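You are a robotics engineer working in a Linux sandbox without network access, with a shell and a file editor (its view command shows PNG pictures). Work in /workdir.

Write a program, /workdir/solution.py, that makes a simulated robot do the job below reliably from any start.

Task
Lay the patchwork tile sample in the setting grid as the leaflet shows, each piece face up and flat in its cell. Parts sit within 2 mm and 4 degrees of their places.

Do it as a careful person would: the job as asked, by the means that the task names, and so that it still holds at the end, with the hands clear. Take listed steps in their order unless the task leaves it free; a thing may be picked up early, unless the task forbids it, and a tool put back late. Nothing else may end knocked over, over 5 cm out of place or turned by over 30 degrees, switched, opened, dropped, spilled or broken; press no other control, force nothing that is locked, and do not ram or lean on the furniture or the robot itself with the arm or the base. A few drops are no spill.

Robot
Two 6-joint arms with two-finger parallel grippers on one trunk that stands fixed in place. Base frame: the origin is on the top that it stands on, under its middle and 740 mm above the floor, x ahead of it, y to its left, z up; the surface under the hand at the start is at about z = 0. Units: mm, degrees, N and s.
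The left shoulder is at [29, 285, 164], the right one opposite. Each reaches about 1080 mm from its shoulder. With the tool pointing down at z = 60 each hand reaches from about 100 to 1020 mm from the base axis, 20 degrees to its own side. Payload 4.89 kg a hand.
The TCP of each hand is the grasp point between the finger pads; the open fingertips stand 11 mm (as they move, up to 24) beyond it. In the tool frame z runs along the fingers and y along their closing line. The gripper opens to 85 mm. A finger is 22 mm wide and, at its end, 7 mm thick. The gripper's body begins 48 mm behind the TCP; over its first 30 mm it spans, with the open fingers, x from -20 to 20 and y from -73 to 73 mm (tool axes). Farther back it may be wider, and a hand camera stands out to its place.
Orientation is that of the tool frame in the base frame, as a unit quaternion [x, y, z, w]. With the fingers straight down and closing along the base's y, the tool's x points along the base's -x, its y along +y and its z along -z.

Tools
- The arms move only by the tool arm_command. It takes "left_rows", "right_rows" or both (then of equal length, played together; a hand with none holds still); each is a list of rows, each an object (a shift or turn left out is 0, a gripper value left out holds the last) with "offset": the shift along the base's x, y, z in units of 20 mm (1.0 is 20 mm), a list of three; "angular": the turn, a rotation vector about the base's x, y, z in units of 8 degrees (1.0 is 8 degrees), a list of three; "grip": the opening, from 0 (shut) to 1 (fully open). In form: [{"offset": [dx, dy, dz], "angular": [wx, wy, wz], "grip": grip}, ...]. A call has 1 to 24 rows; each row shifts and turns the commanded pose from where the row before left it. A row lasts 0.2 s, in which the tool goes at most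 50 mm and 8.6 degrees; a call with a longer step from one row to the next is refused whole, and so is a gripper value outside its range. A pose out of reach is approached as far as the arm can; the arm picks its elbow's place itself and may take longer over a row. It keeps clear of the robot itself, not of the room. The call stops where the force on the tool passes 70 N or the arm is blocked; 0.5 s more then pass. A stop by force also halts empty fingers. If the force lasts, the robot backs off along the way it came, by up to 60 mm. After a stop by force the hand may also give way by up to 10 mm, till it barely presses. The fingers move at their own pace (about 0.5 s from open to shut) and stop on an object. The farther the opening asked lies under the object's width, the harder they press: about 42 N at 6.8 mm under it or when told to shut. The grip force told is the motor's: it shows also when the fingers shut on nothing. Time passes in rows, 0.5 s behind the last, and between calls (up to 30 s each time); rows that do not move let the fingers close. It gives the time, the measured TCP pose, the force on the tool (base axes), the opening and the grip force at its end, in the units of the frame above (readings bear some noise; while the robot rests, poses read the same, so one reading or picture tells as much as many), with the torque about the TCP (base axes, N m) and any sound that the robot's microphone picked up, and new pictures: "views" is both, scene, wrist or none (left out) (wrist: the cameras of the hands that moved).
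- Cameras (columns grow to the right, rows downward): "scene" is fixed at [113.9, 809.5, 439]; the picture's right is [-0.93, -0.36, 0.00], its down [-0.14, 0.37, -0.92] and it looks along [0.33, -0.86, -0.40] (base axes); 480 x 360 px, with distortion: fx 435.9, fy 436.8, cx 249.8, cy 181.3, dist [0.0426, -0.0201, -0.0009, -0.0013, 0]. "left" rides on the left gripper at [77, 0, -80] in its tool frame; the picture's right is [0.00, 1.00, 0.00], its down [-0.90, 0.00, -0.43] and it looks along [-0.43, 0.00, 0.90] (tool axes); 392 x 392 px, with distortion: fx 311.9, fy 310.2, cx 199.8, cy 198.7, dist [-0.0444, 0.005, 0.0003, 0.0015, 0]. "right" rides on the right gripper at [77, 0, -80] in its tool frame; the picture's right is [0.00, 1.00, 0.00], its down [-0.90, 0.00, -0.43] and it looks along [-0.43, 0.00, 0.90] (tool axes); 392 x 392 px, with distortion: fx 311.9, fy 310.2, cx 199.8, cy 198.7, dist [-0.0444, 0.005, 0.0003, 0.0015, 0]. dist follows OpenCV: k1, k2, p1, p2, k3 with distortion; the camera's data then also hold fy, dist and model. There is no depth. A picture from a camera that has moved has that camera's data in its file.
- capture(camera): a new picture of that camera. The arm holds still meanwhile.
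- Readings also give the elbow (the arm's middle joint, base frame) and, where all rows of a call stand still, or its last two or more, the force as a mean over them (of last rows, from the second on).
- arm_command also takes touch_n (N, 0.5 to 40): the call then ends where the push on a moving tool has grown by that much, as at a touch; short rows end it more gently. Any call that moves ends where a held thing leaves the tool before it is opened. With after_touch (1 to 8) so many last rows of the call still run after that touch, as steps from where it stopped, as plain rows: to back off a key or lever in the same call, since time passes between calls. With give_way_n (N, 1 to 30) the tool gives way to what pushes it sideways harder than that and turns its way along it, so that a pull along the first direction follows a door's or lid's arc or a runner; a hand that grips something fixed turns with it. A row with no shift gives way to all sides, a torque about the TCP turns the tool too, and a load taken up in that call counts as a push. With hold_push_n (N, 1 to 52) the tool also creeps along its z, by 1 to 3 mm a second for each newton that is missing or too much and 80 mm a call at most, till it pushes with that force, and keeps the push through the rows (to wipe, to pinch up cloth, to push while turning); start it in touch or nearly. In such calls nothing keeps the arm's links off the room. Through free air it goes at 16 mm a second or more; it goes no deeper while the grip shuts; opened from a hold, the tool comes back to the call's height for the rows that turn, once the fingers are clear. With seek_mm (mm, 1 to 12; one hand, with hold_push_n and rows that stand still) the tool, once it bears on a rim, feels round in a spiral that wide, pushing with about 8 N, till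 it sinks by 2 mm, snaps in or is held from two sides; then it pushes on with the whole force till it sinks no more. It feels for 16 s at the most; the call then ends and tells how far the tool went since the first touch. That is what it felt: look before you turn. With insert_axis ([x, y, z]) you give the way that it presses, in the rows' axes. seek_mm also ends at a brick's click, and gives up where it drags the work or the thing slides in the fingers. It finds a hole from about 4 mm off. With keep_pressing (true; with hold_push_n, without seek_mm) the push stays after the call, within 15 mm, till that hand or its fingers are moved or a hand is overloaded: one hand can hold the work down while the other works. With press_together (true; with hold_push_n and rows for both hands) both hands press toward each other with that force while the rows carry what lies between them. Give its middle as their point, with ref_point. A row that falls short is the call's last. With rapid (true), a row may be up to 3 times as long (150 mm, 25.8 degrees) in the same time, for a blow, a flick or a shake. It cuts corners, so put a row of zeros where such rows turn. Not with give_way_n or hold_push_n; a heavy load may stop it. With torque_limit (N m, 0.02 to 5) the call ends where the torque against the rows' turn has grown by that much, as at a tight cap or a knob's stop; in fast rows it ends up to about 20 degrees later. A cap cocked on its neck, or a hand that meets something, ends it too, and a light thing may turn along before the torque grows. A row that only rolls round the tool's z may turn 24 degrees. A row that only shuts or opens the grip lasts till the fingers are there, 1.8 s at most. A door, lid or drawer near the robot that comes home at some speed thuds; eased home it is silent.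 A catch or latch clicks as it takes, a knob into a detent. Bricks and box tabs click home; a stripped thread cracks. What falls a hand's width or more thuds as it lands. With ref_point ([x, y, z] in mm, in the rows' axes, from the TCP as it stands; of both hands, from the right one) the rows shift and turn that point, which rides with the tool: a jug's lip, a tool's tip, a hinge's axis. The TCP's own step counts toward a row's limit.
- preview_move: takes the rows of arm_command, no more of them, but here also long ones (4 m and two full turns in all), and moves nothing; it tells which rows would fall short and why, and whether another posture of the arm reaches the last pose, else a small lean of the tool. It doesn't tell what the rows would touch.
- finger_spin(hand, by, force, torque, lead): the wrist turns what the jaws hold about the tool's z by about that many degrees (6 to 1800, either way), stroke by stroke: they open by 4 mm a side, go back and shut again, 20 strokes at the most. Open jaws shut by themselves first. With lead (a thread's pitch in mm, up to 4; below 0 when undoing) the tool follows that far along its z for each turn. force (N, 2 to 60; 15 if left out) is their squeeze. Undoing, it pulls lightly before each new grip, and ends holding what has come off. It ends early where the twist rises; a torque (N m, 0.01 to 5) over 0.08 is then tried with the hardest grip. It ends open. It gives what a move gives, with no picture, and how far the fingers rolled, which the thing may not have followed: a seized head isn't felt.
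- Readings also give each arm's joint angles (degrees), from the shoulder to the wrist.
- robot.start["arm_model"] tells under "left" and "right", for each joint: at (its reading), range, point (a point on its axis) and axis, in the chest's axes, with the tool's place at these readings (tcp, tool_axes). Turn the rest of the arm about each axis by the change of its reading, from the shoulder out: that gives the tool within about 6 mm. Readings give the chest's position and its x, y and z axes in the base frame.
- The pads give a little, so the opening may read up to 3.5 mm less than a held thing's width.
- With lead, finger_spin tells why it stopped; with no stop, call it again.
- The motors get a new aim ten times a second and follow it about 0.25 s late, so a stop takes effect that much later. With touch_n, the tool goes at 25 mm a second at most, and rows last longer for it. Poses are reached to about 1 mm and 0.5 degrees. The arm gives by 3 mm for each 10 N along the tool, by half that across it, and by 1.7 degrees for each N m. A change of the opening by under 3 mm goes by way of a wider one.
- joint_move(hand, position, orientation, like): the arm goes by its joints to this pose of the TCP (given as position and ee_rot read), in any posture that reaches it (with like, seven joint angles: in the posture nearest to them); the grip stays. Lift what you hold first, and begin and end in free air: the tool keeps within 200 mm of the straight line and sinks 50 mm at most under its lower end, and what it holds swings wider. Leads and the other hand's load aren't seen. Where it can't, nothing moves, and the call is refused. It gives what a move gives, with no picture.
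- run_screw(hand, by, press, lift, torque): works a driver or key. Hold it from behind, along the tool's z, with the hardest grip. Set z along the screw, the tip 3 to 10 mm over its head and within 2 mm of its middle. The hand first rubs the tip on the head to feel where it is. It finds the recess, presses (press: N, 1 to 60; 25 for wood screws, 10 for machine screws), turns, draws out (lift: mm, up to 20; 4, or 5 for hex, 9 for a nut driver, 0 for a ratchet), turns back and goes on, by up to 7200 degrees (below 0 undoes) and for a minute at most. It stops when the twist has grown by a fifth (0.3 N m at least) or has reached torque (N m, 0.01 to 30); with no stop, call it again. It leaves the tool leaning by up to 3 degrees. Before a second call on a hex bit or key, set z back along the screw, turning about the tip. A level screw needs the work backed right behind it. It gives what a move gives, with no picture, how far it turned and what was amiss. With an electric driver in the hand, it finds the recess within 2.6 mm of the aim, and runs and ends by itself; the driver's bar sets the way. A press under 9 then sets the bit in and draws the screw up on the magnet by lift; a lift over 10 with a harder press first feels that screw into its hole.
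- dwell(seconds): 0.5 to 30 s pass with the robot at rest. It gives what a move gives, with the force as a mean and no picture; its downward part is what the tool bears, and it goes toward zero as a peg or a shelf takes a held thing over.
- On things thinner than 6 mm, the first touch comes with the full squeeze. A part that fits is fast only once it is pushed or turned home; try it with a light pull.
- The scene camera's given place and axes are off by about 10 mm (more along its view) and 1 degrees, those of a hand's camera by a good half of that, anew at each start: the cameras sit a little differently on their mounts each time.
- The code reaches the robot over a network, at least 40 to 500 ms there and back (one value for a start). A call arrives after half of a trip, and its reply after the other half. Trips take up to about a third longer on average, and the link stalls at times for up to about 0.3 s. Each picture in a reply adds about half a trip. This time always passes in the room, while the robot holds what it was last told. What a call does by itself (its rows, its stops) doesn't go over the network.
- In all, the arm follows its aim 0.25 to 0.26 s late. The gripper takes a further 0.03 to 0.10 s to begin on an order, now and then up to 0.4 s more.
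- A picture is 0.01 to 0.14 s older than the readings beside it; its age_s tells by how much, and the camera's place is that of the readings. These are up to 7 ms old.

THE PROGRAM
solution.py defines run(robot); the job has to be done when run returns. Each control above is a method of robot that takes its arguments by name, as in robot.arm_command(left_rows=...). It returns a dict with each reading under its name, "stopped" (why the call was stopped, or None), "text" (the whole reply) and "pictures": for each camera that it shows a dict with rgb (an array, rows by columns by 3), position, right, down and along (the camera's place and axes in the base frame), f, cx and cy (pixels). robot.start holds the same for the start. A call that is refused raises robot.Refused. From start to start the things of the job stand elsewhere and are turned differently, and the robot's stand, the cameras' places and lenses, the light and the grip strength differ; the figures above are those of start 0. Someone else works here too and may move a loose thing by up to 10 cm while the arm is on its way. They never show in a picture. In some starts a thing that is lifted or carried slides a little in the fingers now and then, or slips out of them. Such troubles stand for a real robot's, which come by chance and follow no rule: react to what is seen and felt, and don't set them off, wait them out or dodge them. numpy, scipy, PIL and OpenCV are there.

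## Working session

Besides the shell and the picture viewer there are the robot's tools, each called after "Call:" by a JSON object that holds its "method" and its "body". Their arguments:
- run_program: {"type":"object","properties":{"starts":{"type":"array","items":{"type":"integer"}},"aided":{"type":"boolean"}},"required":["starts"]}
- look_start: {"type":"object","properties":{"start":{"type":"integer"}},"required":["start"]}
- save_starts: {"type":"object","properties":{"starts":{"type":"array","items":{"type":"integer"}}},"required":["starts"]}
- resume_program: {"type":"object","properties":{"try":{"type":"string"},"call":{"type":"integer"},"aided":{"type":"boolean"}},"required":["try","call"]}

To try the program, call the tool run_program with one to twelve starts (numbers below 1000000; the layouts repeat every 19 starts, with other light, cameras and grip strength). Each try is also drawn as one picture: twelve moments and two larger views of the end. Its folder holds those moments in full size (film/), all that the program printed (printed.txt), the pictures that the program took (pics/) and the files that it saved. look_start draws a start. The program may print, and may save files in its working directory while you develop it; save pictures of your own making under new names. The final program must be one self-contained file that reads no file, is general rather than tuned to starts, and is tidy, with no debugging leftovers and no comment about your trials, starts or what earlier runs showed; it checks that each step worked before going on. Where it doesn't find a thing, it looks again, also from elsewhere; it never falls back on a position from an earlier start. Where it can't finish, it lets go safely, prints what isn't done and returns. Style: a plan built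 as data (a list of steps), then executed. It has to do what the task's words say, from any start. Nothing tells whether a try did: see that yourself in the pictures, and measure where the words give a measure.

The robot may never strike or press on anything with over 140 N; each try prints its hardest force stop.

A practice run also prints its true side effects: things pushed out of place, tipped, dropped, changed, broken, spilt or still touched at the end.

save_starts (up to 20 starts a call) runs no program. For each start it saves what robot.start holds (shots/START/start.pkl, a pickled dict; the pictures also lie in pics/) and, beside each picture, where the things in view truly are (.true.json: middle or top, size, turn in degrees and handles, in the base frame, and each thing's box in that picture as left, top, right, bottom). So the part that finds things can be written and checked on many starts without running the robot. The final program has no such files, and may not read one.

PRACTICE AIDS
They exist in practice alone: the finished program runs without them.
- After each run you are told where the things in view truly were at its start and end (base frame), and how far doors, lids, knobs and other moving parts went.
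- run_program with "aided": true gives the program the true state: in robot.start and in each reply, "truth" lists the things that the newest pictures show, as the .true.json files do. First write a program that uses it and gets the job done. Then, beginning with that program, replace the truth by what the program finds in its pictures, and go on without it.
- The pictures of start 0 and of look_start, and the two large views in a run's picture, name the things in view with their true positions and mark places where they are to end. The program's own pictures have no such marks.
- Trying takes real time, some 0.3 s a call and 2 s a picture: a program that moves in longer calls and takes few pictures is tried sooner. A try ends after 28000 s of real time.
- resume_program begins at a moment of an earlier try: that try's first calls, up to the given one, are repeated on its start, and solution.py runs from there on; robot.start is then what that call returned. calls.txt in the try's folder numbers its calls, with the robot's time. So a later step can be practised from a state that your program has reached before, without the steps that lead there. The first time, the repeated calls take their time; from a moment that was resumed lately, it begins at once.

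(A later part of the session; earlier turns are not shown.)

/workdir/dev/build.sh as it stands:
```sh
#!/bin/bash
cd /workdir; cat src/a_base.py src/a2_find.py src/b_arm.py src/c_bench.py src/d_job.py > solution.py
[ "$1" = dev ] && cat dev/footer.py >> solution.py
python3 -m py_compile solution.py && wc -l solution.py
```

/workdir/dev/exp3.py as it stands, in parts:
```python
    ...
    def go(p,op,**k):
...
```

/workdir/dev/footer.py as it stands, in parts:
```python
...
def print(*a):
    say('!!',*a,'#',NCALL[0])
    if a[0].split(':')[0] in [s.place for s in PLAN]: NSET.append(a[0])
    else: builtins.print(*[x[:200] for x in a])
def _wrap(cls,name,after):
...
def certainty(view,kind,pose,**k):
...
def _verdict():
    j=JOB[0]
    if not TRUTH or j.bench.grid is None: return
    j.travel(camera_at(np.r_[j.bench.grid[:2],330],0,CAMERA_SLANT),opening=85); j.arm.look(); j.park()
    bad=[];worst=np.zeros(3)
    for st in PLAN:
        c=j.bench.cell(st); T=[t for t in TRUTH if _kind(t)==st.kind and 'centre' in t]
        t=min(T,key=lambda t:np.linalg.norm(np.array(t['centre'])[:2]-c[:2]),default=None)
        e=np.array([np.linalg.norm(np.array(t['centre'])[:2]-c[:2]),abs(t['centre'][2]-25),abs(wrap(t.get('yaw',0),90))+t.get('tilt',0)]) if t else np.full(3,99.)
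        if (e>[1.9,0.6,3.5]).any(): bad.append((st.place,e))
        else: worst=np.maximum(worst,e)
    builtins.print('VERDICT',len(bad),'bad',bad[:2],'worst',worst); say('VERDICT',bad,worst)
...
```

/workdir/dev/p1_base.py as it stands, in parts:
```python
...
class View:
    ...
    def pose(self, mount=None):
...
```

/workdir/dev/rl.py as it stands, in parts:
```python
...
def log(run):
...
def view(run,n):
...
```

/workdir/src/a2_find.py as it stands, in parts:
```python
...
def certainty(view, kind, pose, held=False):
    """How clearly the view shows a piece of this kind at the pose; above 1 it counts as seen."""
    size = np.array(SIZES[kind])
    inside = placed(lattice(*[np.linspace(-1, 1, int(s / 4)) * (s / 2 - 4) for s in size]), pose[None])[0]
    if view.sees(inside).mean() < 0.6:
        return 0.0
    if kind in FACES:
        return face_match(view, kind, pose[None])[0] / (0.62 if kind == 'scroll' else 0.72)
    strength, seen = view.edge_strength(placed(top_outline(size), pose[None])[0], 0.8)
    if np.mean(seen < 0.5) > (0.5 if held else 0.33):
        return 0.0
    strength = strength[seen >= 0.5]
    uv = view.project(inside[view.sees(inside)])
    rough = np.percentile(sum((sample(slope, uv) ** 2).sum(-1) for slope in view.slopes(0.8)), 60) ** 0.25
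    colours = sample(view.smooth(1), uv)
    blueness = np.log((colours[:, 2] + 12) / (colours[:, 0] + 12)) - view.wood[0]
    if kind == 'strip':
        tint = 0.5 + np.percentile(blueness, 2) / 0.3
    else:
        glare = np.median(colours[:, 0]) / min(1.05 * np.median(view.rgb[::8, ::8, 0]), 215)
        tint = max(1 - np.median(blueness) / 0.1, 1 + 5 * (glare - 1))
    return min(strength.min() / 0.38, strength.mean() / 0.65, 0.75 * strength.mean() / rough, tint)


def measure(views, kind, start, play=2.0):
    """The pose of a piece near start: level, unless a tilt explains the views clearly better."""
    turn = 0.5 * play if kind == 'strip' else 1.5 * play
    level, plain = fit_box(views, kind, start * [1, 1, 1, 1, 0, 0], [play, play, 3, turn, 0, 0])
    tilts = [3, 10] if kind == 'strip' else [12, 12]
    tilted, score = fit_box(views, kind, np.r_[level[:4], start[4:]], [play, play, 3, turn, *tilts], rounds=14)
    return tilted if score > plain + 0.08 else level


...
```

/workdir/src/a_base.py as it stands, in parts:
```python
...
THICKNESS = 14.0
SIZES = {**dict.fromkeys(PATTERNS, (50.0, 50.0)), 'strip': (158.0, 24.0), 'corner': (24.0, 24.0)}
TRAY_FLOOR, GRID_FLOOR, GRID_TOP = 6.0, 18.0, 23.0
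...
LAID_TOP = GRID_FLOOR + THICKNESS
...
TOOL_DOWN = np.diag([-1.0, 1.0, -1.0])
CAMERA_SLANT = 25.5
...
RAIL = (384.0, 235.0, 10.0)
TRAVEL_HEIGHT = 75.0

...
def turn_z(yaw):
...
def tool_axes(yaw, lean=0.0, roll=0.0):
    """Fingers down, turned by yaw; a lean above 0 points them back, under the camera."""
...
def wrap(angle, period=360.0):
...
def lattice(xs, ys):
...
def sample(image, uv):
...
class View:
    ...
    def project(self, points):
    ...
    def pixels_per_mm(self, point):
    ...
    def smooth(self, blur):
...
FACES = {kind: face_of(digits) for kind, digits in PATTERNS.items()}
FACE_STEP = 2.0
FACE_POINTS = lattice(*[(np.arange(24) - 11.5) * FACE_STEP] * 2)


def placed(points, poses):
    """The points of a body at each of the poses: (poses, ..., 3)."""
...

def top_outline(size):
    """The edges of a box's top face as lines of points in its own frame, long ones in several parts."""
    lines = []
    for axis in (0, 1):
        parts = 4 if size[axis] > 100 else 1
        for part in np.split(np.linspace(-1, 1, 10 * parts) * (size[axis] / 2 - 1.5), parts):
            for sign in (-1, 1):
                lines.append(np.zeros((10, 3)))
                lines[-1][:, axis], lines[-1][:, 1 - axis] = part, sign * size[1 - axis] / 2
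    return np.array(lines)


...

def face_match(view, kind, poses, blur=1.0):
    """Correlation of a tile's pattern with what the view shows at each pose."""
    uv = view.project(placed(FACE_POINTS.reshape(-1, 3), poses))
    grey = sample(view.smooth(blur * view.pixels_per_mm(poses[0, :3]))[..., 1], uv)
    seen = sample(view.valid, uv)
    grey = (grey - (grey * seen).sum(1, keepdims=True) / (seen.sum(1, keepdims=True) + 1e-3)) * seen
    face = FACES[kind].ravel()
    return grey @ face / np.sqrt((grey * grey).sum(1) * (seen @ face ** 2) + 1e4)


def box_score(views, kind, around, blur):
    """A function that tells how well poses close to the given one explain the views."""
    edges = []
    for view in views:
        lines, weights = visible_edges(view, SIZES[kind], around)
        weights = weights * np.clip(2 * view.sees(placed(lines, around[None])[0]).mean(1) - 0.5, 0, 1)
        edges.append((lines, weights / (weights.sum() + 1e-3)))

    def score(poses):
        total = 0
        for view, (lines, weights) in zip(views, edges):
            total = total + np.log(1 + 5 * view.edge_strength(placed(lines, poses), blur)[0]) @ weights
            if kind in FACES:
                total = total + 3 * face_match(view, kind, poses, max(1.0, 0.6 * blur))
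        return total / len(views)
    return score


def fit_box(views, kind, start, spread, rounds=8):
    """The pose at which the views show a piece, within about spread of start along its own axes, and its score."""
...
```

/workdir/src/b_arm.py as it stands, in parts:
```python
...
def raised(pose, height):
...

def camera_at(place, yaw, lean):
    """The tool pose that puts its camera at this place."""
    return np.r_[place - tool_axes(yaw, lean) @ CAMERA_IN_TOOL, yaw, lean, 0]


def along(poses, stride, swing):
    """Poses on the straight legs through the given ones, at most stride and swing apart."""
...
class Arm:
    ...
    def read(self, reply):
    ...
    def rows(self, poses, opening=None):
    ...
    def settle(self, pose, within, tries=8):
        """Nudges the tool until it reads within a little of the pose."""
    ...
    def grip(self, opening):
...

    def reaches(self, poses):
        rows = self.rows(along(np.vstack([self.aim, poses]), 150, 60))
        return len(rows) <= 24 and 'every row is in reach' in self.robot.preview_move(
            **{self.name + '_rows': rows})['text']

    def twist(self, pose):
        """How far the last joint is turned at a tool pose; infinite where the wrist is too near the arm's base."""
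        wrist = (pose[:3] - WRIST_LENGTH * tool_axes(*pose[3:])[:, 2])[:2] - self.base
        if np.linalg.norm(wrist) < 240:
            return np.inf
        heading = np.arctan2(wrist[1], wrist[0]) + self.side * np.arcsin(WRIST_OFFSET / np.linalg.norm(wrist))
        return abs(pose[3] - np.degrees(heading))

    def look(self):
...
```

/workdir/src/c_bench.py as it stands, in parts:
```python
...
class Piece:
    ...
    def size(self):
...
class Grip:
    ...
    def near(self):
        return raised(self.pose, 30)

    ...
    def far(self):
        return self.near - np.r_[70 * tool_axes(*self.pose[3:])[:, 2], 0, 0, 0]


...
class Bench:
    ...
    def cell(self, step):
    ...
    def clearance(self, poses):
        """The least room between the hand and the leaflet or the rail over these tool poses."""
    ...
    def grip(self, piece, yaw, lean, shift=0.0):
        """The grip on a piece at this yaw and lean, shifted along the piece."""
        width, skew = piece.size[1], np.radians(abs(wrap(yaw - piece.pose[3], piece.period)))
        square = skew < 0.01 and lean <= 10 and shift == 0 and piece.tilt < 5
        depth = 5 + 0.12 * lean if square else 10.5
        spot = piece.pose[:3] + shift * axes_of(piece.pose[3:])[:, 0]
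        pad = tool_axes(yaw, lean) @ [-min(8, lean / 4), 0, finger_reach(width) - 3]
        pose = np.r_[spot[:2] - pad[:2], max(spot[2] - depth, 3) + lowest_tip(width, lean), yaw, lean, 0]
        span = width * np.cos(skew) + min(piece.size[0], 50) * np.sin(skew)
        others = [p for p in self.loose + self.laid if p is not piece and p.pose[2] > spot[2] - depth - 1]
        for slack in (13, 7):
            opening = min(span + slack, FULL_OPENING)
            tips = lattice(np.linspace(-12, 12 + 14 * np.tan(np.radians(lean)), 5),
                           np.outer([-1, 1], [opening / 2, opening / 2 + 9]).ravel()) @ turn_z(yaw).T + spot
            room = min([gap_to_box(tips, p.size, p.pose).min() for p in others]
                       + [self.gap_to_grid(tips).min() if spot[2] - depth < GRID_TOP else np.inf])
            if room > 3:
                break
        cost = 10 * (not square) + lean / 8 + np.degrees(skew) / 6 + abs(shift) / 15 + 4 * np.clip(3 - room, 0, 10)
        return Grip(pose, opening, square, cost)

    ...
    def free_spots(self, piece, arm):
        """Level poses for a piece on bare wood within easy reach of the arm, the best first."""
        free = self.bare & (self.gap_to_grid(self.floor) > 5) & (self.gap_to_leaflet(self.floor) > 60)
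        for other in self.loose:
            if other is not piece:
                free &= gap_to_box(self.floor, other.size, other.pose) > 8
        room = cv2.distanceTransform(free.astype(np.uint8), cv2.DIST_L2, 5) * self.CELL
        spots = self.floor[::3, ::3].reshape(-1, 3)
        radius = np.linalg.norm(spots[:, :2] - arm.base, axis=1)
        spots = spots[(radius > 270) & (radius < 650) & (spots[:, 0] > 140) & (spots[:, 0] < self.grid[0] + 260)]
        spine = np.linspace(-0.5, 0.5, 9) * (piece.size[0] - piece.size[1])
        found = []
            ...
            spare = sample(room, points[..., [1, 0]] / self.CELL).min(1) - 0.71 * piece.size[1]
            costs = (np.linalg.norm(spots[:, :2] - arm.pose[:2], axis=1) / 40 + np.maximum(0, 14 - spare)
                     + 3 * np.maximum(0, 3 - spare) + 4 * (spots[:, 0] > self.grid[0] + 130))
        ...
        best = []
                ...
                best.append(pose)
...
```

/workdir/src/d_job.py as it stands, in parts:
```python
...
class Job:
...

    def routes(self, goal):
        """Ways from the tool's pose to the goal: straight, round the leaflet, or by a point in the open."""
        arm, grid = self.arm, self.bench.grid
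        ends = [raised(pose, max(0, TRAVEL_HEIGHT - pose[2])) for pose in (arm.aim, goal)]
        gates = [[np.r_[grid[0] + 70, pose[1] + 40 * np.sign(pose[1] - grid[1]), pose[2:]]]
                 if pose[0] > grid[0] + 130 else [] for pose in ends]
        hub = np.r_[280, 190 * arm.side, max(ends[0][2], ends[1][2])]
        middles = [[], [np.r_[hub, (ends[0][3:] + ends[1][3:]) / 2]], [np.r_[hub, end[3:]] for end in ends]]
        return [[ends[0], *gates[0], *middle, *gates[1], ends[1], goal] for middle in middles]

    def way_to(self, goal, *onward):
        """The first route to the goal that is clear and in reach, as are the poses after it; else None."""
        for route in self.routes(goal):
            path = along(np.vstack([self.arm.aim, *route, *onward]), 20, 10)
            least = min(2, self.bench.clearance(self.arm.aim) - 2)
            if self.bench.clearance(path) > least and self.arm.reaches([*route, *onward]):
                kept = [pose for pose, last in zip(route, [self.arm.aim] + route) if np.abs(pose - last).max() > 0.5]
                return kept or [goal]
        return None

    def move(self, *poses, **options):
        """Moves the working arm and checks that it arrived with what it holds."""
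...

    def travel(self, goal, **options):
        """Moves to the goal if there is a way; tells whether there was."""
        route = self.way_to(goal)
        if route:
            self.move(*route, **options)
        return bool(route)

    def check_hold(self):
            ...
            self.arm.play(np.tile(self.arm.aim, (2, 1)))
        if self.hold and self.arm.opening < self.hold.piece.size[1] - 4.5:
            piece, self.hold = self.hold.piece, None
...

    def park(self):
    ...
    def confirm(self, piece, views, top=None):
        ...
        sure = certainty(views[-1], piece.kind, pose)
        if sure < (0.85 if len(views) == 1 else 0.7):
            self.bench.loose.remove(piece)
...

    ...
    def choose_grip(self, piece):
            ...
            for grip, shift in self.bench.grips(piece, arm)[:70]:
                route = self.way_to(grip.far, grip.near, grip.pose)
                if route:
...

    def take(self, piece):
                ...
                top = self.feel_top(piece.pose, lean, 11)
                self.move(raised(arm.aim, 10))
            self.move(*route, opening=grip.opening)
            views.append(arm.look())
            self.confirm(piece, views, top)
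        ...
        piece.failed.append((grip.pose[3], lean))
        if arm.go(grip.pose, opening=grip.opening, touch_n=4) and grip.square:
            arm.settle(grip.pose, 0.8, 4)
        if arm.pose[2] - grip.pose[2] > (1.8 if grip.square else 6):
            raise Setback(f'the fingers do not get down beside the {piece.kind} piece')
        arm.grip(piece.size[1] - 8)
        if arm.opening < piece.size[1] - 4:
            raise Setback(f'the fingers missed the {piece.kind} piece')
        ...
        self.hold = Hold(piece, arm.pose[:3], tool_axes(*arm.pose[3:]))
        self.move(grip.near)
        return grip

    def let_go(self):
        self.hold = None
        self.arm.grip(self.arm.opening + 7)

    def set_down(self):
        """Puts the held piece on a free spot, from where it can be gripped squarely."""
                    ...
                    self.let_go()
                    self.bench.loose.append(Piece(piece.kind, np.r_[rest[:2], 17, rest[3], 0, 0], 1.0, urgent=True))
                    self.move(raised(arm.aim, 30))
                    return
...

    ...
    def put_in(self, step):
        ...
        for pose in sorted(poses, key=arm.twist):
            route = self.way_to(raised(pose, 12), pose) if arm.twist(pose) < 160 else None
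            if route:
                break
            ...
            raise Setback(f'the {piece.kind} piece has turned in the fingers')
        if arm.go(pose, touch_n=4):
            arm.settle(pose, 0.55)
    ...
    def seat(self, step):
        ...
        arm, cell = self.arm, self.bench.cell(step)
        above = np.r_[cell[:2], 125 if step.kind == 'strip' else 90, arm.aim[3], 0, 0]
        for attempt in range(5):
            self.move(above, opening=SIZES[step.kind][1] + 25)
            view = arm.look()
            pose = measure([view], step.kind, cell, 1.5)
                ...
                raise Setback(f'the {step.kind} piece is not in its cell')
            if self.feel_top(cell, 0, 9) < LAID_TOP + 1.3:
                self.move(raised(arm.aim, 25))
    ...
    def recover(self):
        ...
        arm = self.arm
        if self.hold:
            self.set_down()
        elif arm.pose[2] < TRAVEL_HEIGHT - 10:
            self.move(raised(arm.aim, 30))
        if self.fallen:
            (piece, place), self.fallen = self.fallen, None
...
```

```bash
cd /workdir && cat > dev/ed.py <<'E'
def sub(f,a,b):
    f='src/'+f+'.py'; s=open(f).read(); assert s.count(a)==1,(f,a,s.count(a)); open(f,'w').write(s.replace(a,b))
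def between(f,a,z,b):
    f='src/'+f+'.py'; s=open(f).read(); i=s.index(a); j=s.index(z,i+1); open(f,'w').write(s[:i]+b+s[j:])
E
python3 - <<'E'
import sys;sys.path.insert(0,'dev')
from ed import *
A='a_base'
sub(A,"TRAVEL_HEIGHT = 75.0","CARRY_HEIGHT, TRAVEL_HEIGHT = 68.0, 90.0\nGRIP_DEPTH, SQUEEZE = 12.0, 5.0")
sub(A,"FACE_POINTS = lattice(*[(np.arange(24) - 11.5) * FACE_STEP] * 2)\n","FACE_POINTS = lattice(*[(np.arange(24) - 11.5) * FACE_STEP] * 2)\nFACE_BLUR = np.exp(-np.subtract.outer(np.arange(24), np.arange(24)) ** 2 / 8).astype(np.float32)\n")
sub(A,"def top_outline(size):","def top_outline(size, inset=0.2):")
sub(A,"np.linspace(-1, 1, 10 * parts) * (size[axis] / 2 - 1.5), parts)","np.linspace(-1, 1, 10 * parts) * (size[axis] / 2 - 1.5 - inset), parts)")
sub(A,"part, sign * size[1 - axis] / 2","part, sign * (size[1 - axis] / 2 - inset)")
between(A,"def face_match","def box_score",'''def detail(faces, seen):
    """The local contrast in sampled faces, which is free of broad shadows."""
    def local(values):
        return FACE_BLUR @ (values * seen) @ FACE_BLUR / (FACE_BLUR @ seen @ FACE_BLUR + 1e-3)
    faces = faces - local(faces)
    return seen * faces / np.sqrt(local(faces ** 2) + 0.002)


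def face_match(view, kind, poses, blur=1.0):
    """Correlation of a tile's pattern with what the view shows at each pose."""
    uv = view.project(placed(FACE_POINTS, poses))
    seen = sample(view.valid, uv)
    shown = detail(np.log(sample(view.smooth(blur * view.pixels_per_mm(poses[0, :3]))[..., 1], uv) + 10), seen)
    face = detail(0.3 * FACES[kind], np.ones_like(seen[0]))
    return (shown * face).sum((1, 2)) / np.sqrt((shown ** 2).sum((1, 2)) * (seen * face ** 2).sum((1, 2)) + 1)


def overhang(view, size, poses):
    """How unlike the face of a plain piece the view is just inside its outline, at each pose."""
    inset = max(1.2, 2.2 / view.pixels_per_mm(poses[0, :3]))
    uv = view.project(placed(np.array([top_outline(size, inset), top_outline(size, inset + 7)]), poses))
    colours, seen = np.log(sample(view.smooth(0.5), uv) + 12), sample(view.valid, uv).min(1)
    unlike = np.minimum(np.abs(colours[:, 0] - colours[:, 1]).mean(-1), 0.5)
    return ((unlike * seen).sum(-1) / (seen.sum(-1) + 1)).mean(-1)


''')
sub(A,"""max(1.0, 0.6 * blur))
""","""max(1.0, 0.6 * blur))
            elif kind == 'strip':
                total = total - 2.5 * overhang(view, SIZES[kind], poses)
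""")
F='a2_find'
sub(F,"face_match(view, kind, pose[None])[0] / (0.62 if kind == 'scroll' else 0.72)","face_match(view, kind, pose[None])[0] / 0.55")
sub(F,"    return min(strength.min() / 0.38, strength.mean() / 0.65, 0.75 * strength.mean() / rough, tint)",
"    sure = min(strength.min() / 0.38, strength.mean() / 0.65, 0.75 * strength.mean() / rough, tint)\n    return sure if kind == 'strip' else sure / 1.22")
sub(F,"tilts = [3, 10] if kind == 'strip' else [12, 12]","tilts = [8, 10] if kind == 'strip' else [12, 12]")
E
cat > dev/t_fit.py <<'E'
import sys,ast;sys.path.insert(0,'dev')
from rl import *
kindof=lambda t:{'border':'strip'}.get(t['name'].split()[0],t['name'].split()[0])
runs=[f'017_start{s}' for s in (1,4,6,9,10,12)]; E={}; rng=np.random.default_rng(0)
for run in runs:
    for n,l in enumerate(log(run)):
        f=l.get('fit')
        if not f or (f[0] in FACES and n%3): continue
        c=[t for t in l['truth'] if kindof(t)==f[0] and 'centre' in t and np.hypot(*(np.array(t['centre'])-f[1][:3])[:2])<12]
        if not c: continue
        t=c[0]; true=np.r_[np.array(t['centre'])+[0,0,7],f[1][3]+wrap(t['yaw']-f[1][3],90),0,0]; v=view(run,n)
        st=true+np.r_[turn_z(true[3])@[rng.normal()*1.5,rng.normal()*.5,rng.normal()],0,0,0]
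        p=fit_box([v],f[0],st,[2.5,1,1.5,1,2,.5])[0] if f[2]=='put_in' else measure([v],f[0],st)
        e=np.r_[(p-true)[:3]@(v.tool_axes@TOOL_DOWN),(p-true)[3]]
        if 3<t['tilt']<170: print(run,n,f[0],'tilt',t['tilt'],p,e); continue
        E.setdefault(('tile' if f[0] in FACES else f[0],f[2]),[]).append(np.r_[e,certainty(v,f[0],p,held=f[2]=='put_in')])
        if abs(e[:2]).max()>2.5: print(run,n,f[0],f[2],e)
for k in sorted(E): e=np.array(E[k]); print(k,len(e),'mean',e.mean(0),'sd',e.std(0),'min cert',e[:,4].min().round(2))
E
time python3 dev/t_fit.py
```

```text
017_start1 71 strip seat [-2.89  0.17  2.08 -0.2 ]
017_start1 78 strip tilt 12 [290.45 -94.09  36.14  55.54  -6.76   8.17] [-0.56 -1.02  2.15 -1.46]
017_start1 79 strip tilt 12 [289.96 -95.01  34.83  55.68  -9.52   7.46] [-1.66 -1.12  0.83 -1.32]
017_start1 80 strip tilt 12 [290.95 -93.63  34.46  55.69  -7.53   8.47] [-0.05 -1.14  0.46 -1.31]
017_start1 81 strip tilt 12 [289.95 -94.81  32.71  55.72 -11.02   8.34] [-1.26 -1.   -1.53 -1.28]
017_start1 82 strip tilt 12 [292.65 -95.56  37.28  54.55  -4.97   7.99] [-0.68 -0.06  3.27 -1.45]
017_start1 83 strip tilt 12 [292.21 -97.17  32.    55.11 -11.57   8.52] [-2.22 -0.65 -2.   -0.89]
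017_start1 84 strip tilt 12 [292.94 -95.64  33.7   54.64  -8.13   8.77] [-0.49 -0.34 -0.39 -1.36]
017_start1 85 strip tilt 12 [292.57 -96.2   32.59  54.83 -10.46   8.41] [-0.96 -0.36 -1.6  -1.17]
017_start1 86 strip tilt 11 [294.96 -97.97  35.5   52.92  -5.93   8.77] [-0.82 -0.54  1.5  -1.08]
017_start1 87 strip tilt 11 [294.34 -99.01  31.46  53.4  -11.17   8.87] [-2.   -0.69 -2.54 -0.6 ]
017_start4 90 strip seat [-2.62  0.43  2.55 -0.05]
017_start4 97 strip seat [-4.2   0.02  6.5  -0.22]
017_start6 75 strip seat [-2.87 -0.05  1.79  0.05]
017_start6 92 strip seat [-2.54  0.88  1.88  0.21]
017_start9 100 strip seat [-2.53  0.55  1.31  0.16]
017_start9 152 corner confirm [ 3.15  0.24 -2.29  0.16]
017_start9 155 corner confirm [ 3.11  0.32 -2.19  0.54]
('corner', 'confirm') 48 mean [ 0.47  0.12 -0.76  0.36  1.55] sd [1.03 0.3  1.46 0.55 0.2 ] min cert 1.07
('corner', 'put_in') 12 mean [ 0.6  -0.16 -0.93  0.14  1.76] sd [0.55 0.74 0.78 0.17 0.26] min cert 1.2
('corner', 'seat') 12 mean [-0.47  0.21  1.18  0.08  1.86] sd [0.92 0.33 1.02 0.52 0.19] min cert 1.6
('strip', 'confirm') 102 mean [-0.38 -0.11 -0.24  0.08  1.59] sd [0.5  0.37 0.64 0.26 0.14] min cert 1.39
('strip', 'put_in') 26 mean [-0.72  0.15 -0.18  0.07  1.23] sd [1.02 0.29 0.89 0.25 0.44] min cert 0.28
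('strip', 'seat') 26 mean [-2.03  0.29  2.62  0.01  1.32] sd [1.02 0.44 1.84 0.17 0.19] min cert 0.97
('tile', 'confirm') 45 mean [-0.31 -0.05  0.5   0.1   1.72] sd [0.45 0.28 0.75 0.27 0.06] min cert 1.53
('tile', 'put_in') 19 mean [0.17 0.1  0.19 0.06 1.61] sd [0.46 0.4  0.33 0.28 0.07] min cert 1.38
('tile', 'seat') 19 mean [-0.21 -0.05  0.4   0.06  1.69] sd [0.33 0.34 0.41 0.2  0.07] min cert 1.5
real	2m20.711s
user	2m16.204s
sys	0m4.541s
```

```bash
cd /workdir && python3 - <<'E'
import sys;sys.path.insert(0,'dev')
from ed import *
F='a2_find'
sub(F,"    sure = min(strength.min() / 0.38,","    weakest = np.percentile(strength, 30 if held else 0)\n    sure = min(weakest / 0.38,")
B='b_arm'
sub(B,"def camera_at(",'''def backed(pose, distance):
    """The tool pose drawn back along the fingers."""
    return pose - np.r_[distance * tool_axes(*pose[3:])[:, 2], 0, 0, 0]


def backed_to(pose, height):
    return backed(pose, max(0, height - pose[2]) / max(0.5, -tool_axes(*pose[3:])[2, 2]))


def camera_at(''')
between(B,"    def reaches(","    def twist(",'''    def reaches(self, route, onward, opening):
        """Asks the robot whether it can follow the route and, in finer steps, the poses onward from its end."""
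        fine = along(np.vstack([route[-1], *onward]), 12, 30) if onward else np.empty((0, 6))
        for stride in (40, 80, 160, 320):
            poses = np.vstack([along(np.vstack([self.aim, *route]), stride, stride / 2), fine])
            if len(poses) <= 24:
                reply = self.robot.preview_move(**{self.name + '_rows': self.rows(poses, opening)})
                return 'every row is in reach' in reply['text']
        return False

    def arc(self, start, end):
        """Poses that lead from start to end round the arm's base."""
        rays = np.array([start[:2], end[:2]]) - self.base
        angles, radii = np.degrees(np.arctan2(rays[:, 1], rays[:, 0])), np.linalg.norm(rays, axis=1)
        shares = np.linspace(0, 1, 3 + int(abs(angles[1] - angles[0]) / 40))[1:-1]
        return [np.r_[self.base + max(330, radii @ [1 - share, share]) * turn_z(angles @ [1 - share, share])[:2, 0],
                      (start + share * (end - start))[2:]] for share in shares]

''')
C='c_bench'
sub(C,"return raised(self.pose, 30)","return backed(self.pose, 37)")
sub(C,"return self.near - np.r_[70 * tool_axes(*self.pose[3:])[:, 2], 0, 0, 0]","return backed(self.pose, 105)")
sub(C,"        depth = 5 + 0.12 * lean if square else 10.5\n","")
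sub(C,"max(spot[2] - depth, 3)","max(spot[2] - GRIP_DEPTH, 2)")
sub(C,"p.pose[2] > spot[2] - depth - 1]","p.pose[2] > spot[2] - 9]")
sub(C,"if spot[2] - depth < GRID_TOP else","if GRID_TOP > spot[2] - 8 else")
sub(C,"costs = (np.linalg.norm(spots[:, :2] - arm.pose[:2], axis=1) / 40 + np.maximum(0, 14 - spare)","costs = (detours / 60 + np.maximum(0, 14 - spare)")
sub(C,"        spine = np.linspace(","        detours = sum(np.linalg.norm(spots[:, :2] - end[:2], axis=1) for end in (arm.pose, self.grid))\n        spine = np.linspace(")
J='d_job'
between(J,"    def routes(","    def move(",'''    def routes(self, goal):
        """Ways from the tool's pose to the goal: straight, round the arm's base, or by a point in the open."""
        arm, grid = self.arm, self.bench.grid
        ends = [backed_to(pose, CARRY_HEIGHT if self.hold else TRAVEL_HEIGHT) for pose in (arm.aim, goal)]
        gates = [np.r_[grid[0] + 70, pose[1] + 40 * np.sign(pose[1] - grid[1]), pose[2:]]
                 if pose[0] > grid[0] + 130 else pose for pose in ends]
        hub = np.r_[280, 190 * arm.side, max(ends[0][2], ends[1][2])]
        for middle in ([], arm.arc(*gates), [np.r_[hub, end[3:]] for end in ends]):
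            route = [ends[0], gates[0], *middle, gates[1], ends[1], goal]
            yield [pose for pose, last in zip(route, [arm.aim] + route) if np.abs(pose - last).max() > 0.5] or [goal]

    def way_to(self, goal, *onward, opening=None):
        """The first route to the goal that is clear and in reach, as are the poses after it; else None."""
        least = min(2, self.bench.clearance(self.arm.aim) - 2)
        for route in self.routes(goal):
            path = along(np.vstack([self.arm.aim, *route, *onward]), 20, 10)
            if self.bench.clearance(path) > least and self.arm.reaches(route, onward, opening):
                return route
        return None

''')
sub(J,'''    def travel(self, goal, **options):
        """Moves to the goal if there is a way; tells whether there was."""
        route = self.way_to(goal)
        if route:
            self.move(*route, **options)
''','''    def travel(self, goal, opening=None):
        """Moves to the goal if there is a way; tells whether there was."""
        route = self.way_to(goal, opening=opening)
        if route:
            self.move(*route, opening=opening)
''')
sub(J,"self.hold.piece.size[1] - 4.5:","self.hold.piece.size[1] - 3:")
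sub(J,"self.way_to(grip.far, grip.near, grip.pose)","self.way_to(grip.far, grip.pose, opening=grip.opening)")
sub(J,'''        if arm.go(grip.pose, opening=grip.opening, touch_n=4) and grip.square:
            arm.settle(grip.pose, 0.8, 4)
        if arm.pose[2] - grip.pose[2] > (1.8 if grip.square else 6):
''','''        if not arm.go(grip.pose, opening=grip.opening, touch_n=4):
            arm.go(raised(arm.aim, 1))
        elif grip.square:
            arm.settle(grip.pose, 0.8, 4)
        if np.linalg.norm((arm.pose - grip.pose)[:3]) > GRIP_DEPTH - 3:
''')
sub(J,"arm.grip(piece.size[1] - 8)\n        if arm.opening < piece.size[1] - 4:","arm.grip(piece.size[1] - SQUEEZE)\n        if arm.opening < piece.size[1] - 3:")
sub(J,"        self.move(grip.near)\n        return grip","        self.move(raised(arm.aim, 4), raised(grip.near, 2))\n        return grip")
sub(J,"self.arm.grip(self.arm.opening + 7)","self.arm.grip(self.arm.opening + 5)")
sub(J,"""urgent=True))
                    self.move(raised(arm.aim, 30))""","""urgent=True))
                    self.move(backed(arm.aim, 35))""")
sub(J,"""            route = self.way_to(raised(pose, 12), pose) if arm.twist(pose) < 160 else None
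""","""            hover = raised(pose, 10) + (piece.kind == 'strip') * np.r_[16 * turn_z(pose[3])[:, 0], 0, 0, 0]
            route = self.way_to(hover, pose) if arm.twist(pose) < 160 else None
""")
sub(J,"if arm.go(pose, touch_n=4):","if arm.go(raised(pose, 6), pose, touch_n=4):")
sub(J,"""        above = np.r_[cell[:2], 125 if step.kind == 'strip' else 90, arm.aim[3], 0, 0]
        for attempt in range(5):
            self.move(above, opening=SIZES[step.kind][1] + 25)
""","""        yaw = arm.aim[3]
        above = np.r_[cell[:2], 125 if step.kind == 'strip' else 90, yaw, 0, 0]
        for attempt in range(5):
            opening = SIZES[step.kind][1] + 25
            if step.kind != 'strip' or not self.travel(camera_at(np.r_[cell[:2], 215], yaw, 22), opening):
                self.move(above, opening=opening)
""")
sub(J,"< LAID_TOP + 1.3:","< LAID_TOP + 0.7:")
sub(J,"""        elif arm.pose[2] < TRAVEL_HEIGHT - 10:
            self.move(raised(arm.aim, 30))
""","""        elif arm.pose[2] < CARRY_HEIGHT - 5:
            self.move(backed_to(arm.aim, TRAVEL_HEIGHT))
""")
sub(J,"""        if self.hold:
            self.set_down()
        elif""","""        if self.hold:
            self.set_down()
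        elif""")
sub(J,"""            self.move(*route, opening=grip.opening)
            views.append""","""            self.move(*route, opening=grip.opening)
            views.append""")
sub(J,"""                self.move(raised(arm.aim, 10))
""","""                self.move(raised(arm.aim, 10))
""")
sub(J,"        if sure < (0.85 if len(views) == 1 else 0.7):","        if sure < 0.8 or top is not None and top < THICKNESS - 3:")
E
python3 - <<'E'
s=open('/workdir/dev/footer.py').read()
a=s.index("    j.travel(camera_at(np.r_[j.bench.grid[:2],330]"); b=s.index("    bad=[];worst")
s=s[:a]+"""    ALL=[]
    try:
        for dy in (-70,70):
            j.travel(camera_at(np.r_[j.bench.grid[:2]+[0,dy],215],0,CAMERA_SLANT),opening=85); j.arm.look(); ALL+=TRUTH
        j.park()
    except Setback: return
"""+s[b:].replace("T=[t for t in TRUTH if","T=[t for t in ALL if").replace("bad[:2]","[b[0] for b in bad[:2]]")
s=s.replace("else: builtins.print(*[x[:200] for x in a])","else: builtins.print(*[x[:70] for x in a])")
open('/workdir/dev/footer.py','w').write(s)
E
dev/build.sh dev; cat dev/t_find2.py | head -30
```

```text
1296 solution.py
import sys;sys.path.insert(0,'dev')
from t_find import *
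from t_dbg import draw
from mont import mont
ims=[];lab=[]
for s in map(int,sys.argv[2:]):
    L,V,g=prep(s); A=alltruth(s,L);T=[t for t in A if 'size' in t and t['size'][2]==14]
    t0=time.time()
    lf,sc=find_leaflet(V,g); t1=time.time()
    lt=[(t['centre'],t['yaw']) for t in A if 'leaflet' in t['name']]
    allf=[]
    W=[]
    for k,v in enumerate(V):
        if k%4==0:
            t=np.concatenate([u.tints(1.5)[::4,::4][u.valid[::4,::4]>0] for u in V[k+1:k+4]]); wood=np.median(t,0)
        v.wood=wood
        poss=lambda p: gap_to_box(p,(250,250),np.r_[g[:2],0,g[2]])>5 and gap_to_box(p,(390,420),np.r_[lf[:2]+195*turn_z(lf[2])[:2,0],0,lf[2]])>5
        for kind,p,c in find_pieces(v,17,list(SIZES),poss): allf.append((k,kind,p,c))
    errs=[];miss=[]
    for t in T:
        n=[f for f in allf if f[1]==kindof(t) and np.hypot(*(f[2][:2]-t['centre'][:2]))<12]
        if not n: miss.append((t['name'],t['centre']))
        errs+=[np.hypot(*(f[2][:2]-t['centre'][:2])) for f in n]
    for f in allf:
        if not any(f[1]==kindof(t) and np.hypot(*(f[2][:2]-t['centre'][:2]))<12 for t in T):
            ims.append(cv2.resize(draw(V[f[0]],f[1],f[2],3,12),(110,110)));lab.append(f'{s} {f[1][:4]} {f[3]:.1f}')
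    print(s,f't{t1-t0:.1f} {time.time()-t1:.0f}',lf-[g[0],g[1],0],round(sc,2),[ (np.array(c[:2])-g[:2],y+90) for c,y in lt],'err',np.percentile(errs,[50,100]),miss,flush=True)
if ims: mont(ims[:42],14,sys.argv[1],1,lab)
```

```bash
cd /workdir && (python3 dev/t_find2.py tmp/a.png 0 3 5 7 8 > tmp/o1 & python3 dev/t_find2.py tmp/b.png 13 14 15 16 18 > tmp/o2; wait); cat tmp/o1 tmp/o2 | sed 's/\[ *[0-9-].*err/err/' | cut -c1-220; python3 -c "
import cv2,numpy as np
a=cv2.imread('tmp/a.png');b=cv2.imread('tmp/b.png');print(a.shape,b.shape)
cv2.imwrite('tmp/a.png',np.vstack([a,b]) if a.shape[1]==b.shape[1] else a)"
```

```text
0 t0.6 40 err [1.3  3.36] []
3 t0.3 33 err [1.09 2.92] [('border strip', [378.0, -249.0, 13.0])]
5 t0.3 32 err [0.95 1.88] [('border strip', [390.0, -143.0, 13.0])]
7 t0.5 38 err [0.79 2.89] []
8 t0.4 42 err [0.82 2.17] [('border strip', [382.0, -249.0, 13.0])]
13 t0.6 45 err [0.82 2.34] [('border strip', [392.0, -348.0, 13.0])]
14 t0.4 38 err [0.98 2.3 ] []
15 t0.5 36 err [0.83 3.98] []
16 t0.5 44 err [0.96 3.6 ] []
18 t0.4 38 err [0.99 1.95] [('border strip', [382.0, -250.0, 13.0])]
(110, 1540, 3) (110, 1540, 3)
```

View /workdir/tmp/a.png

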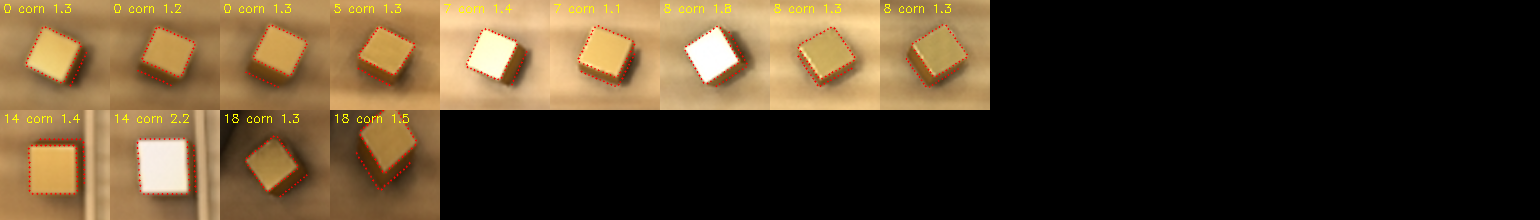

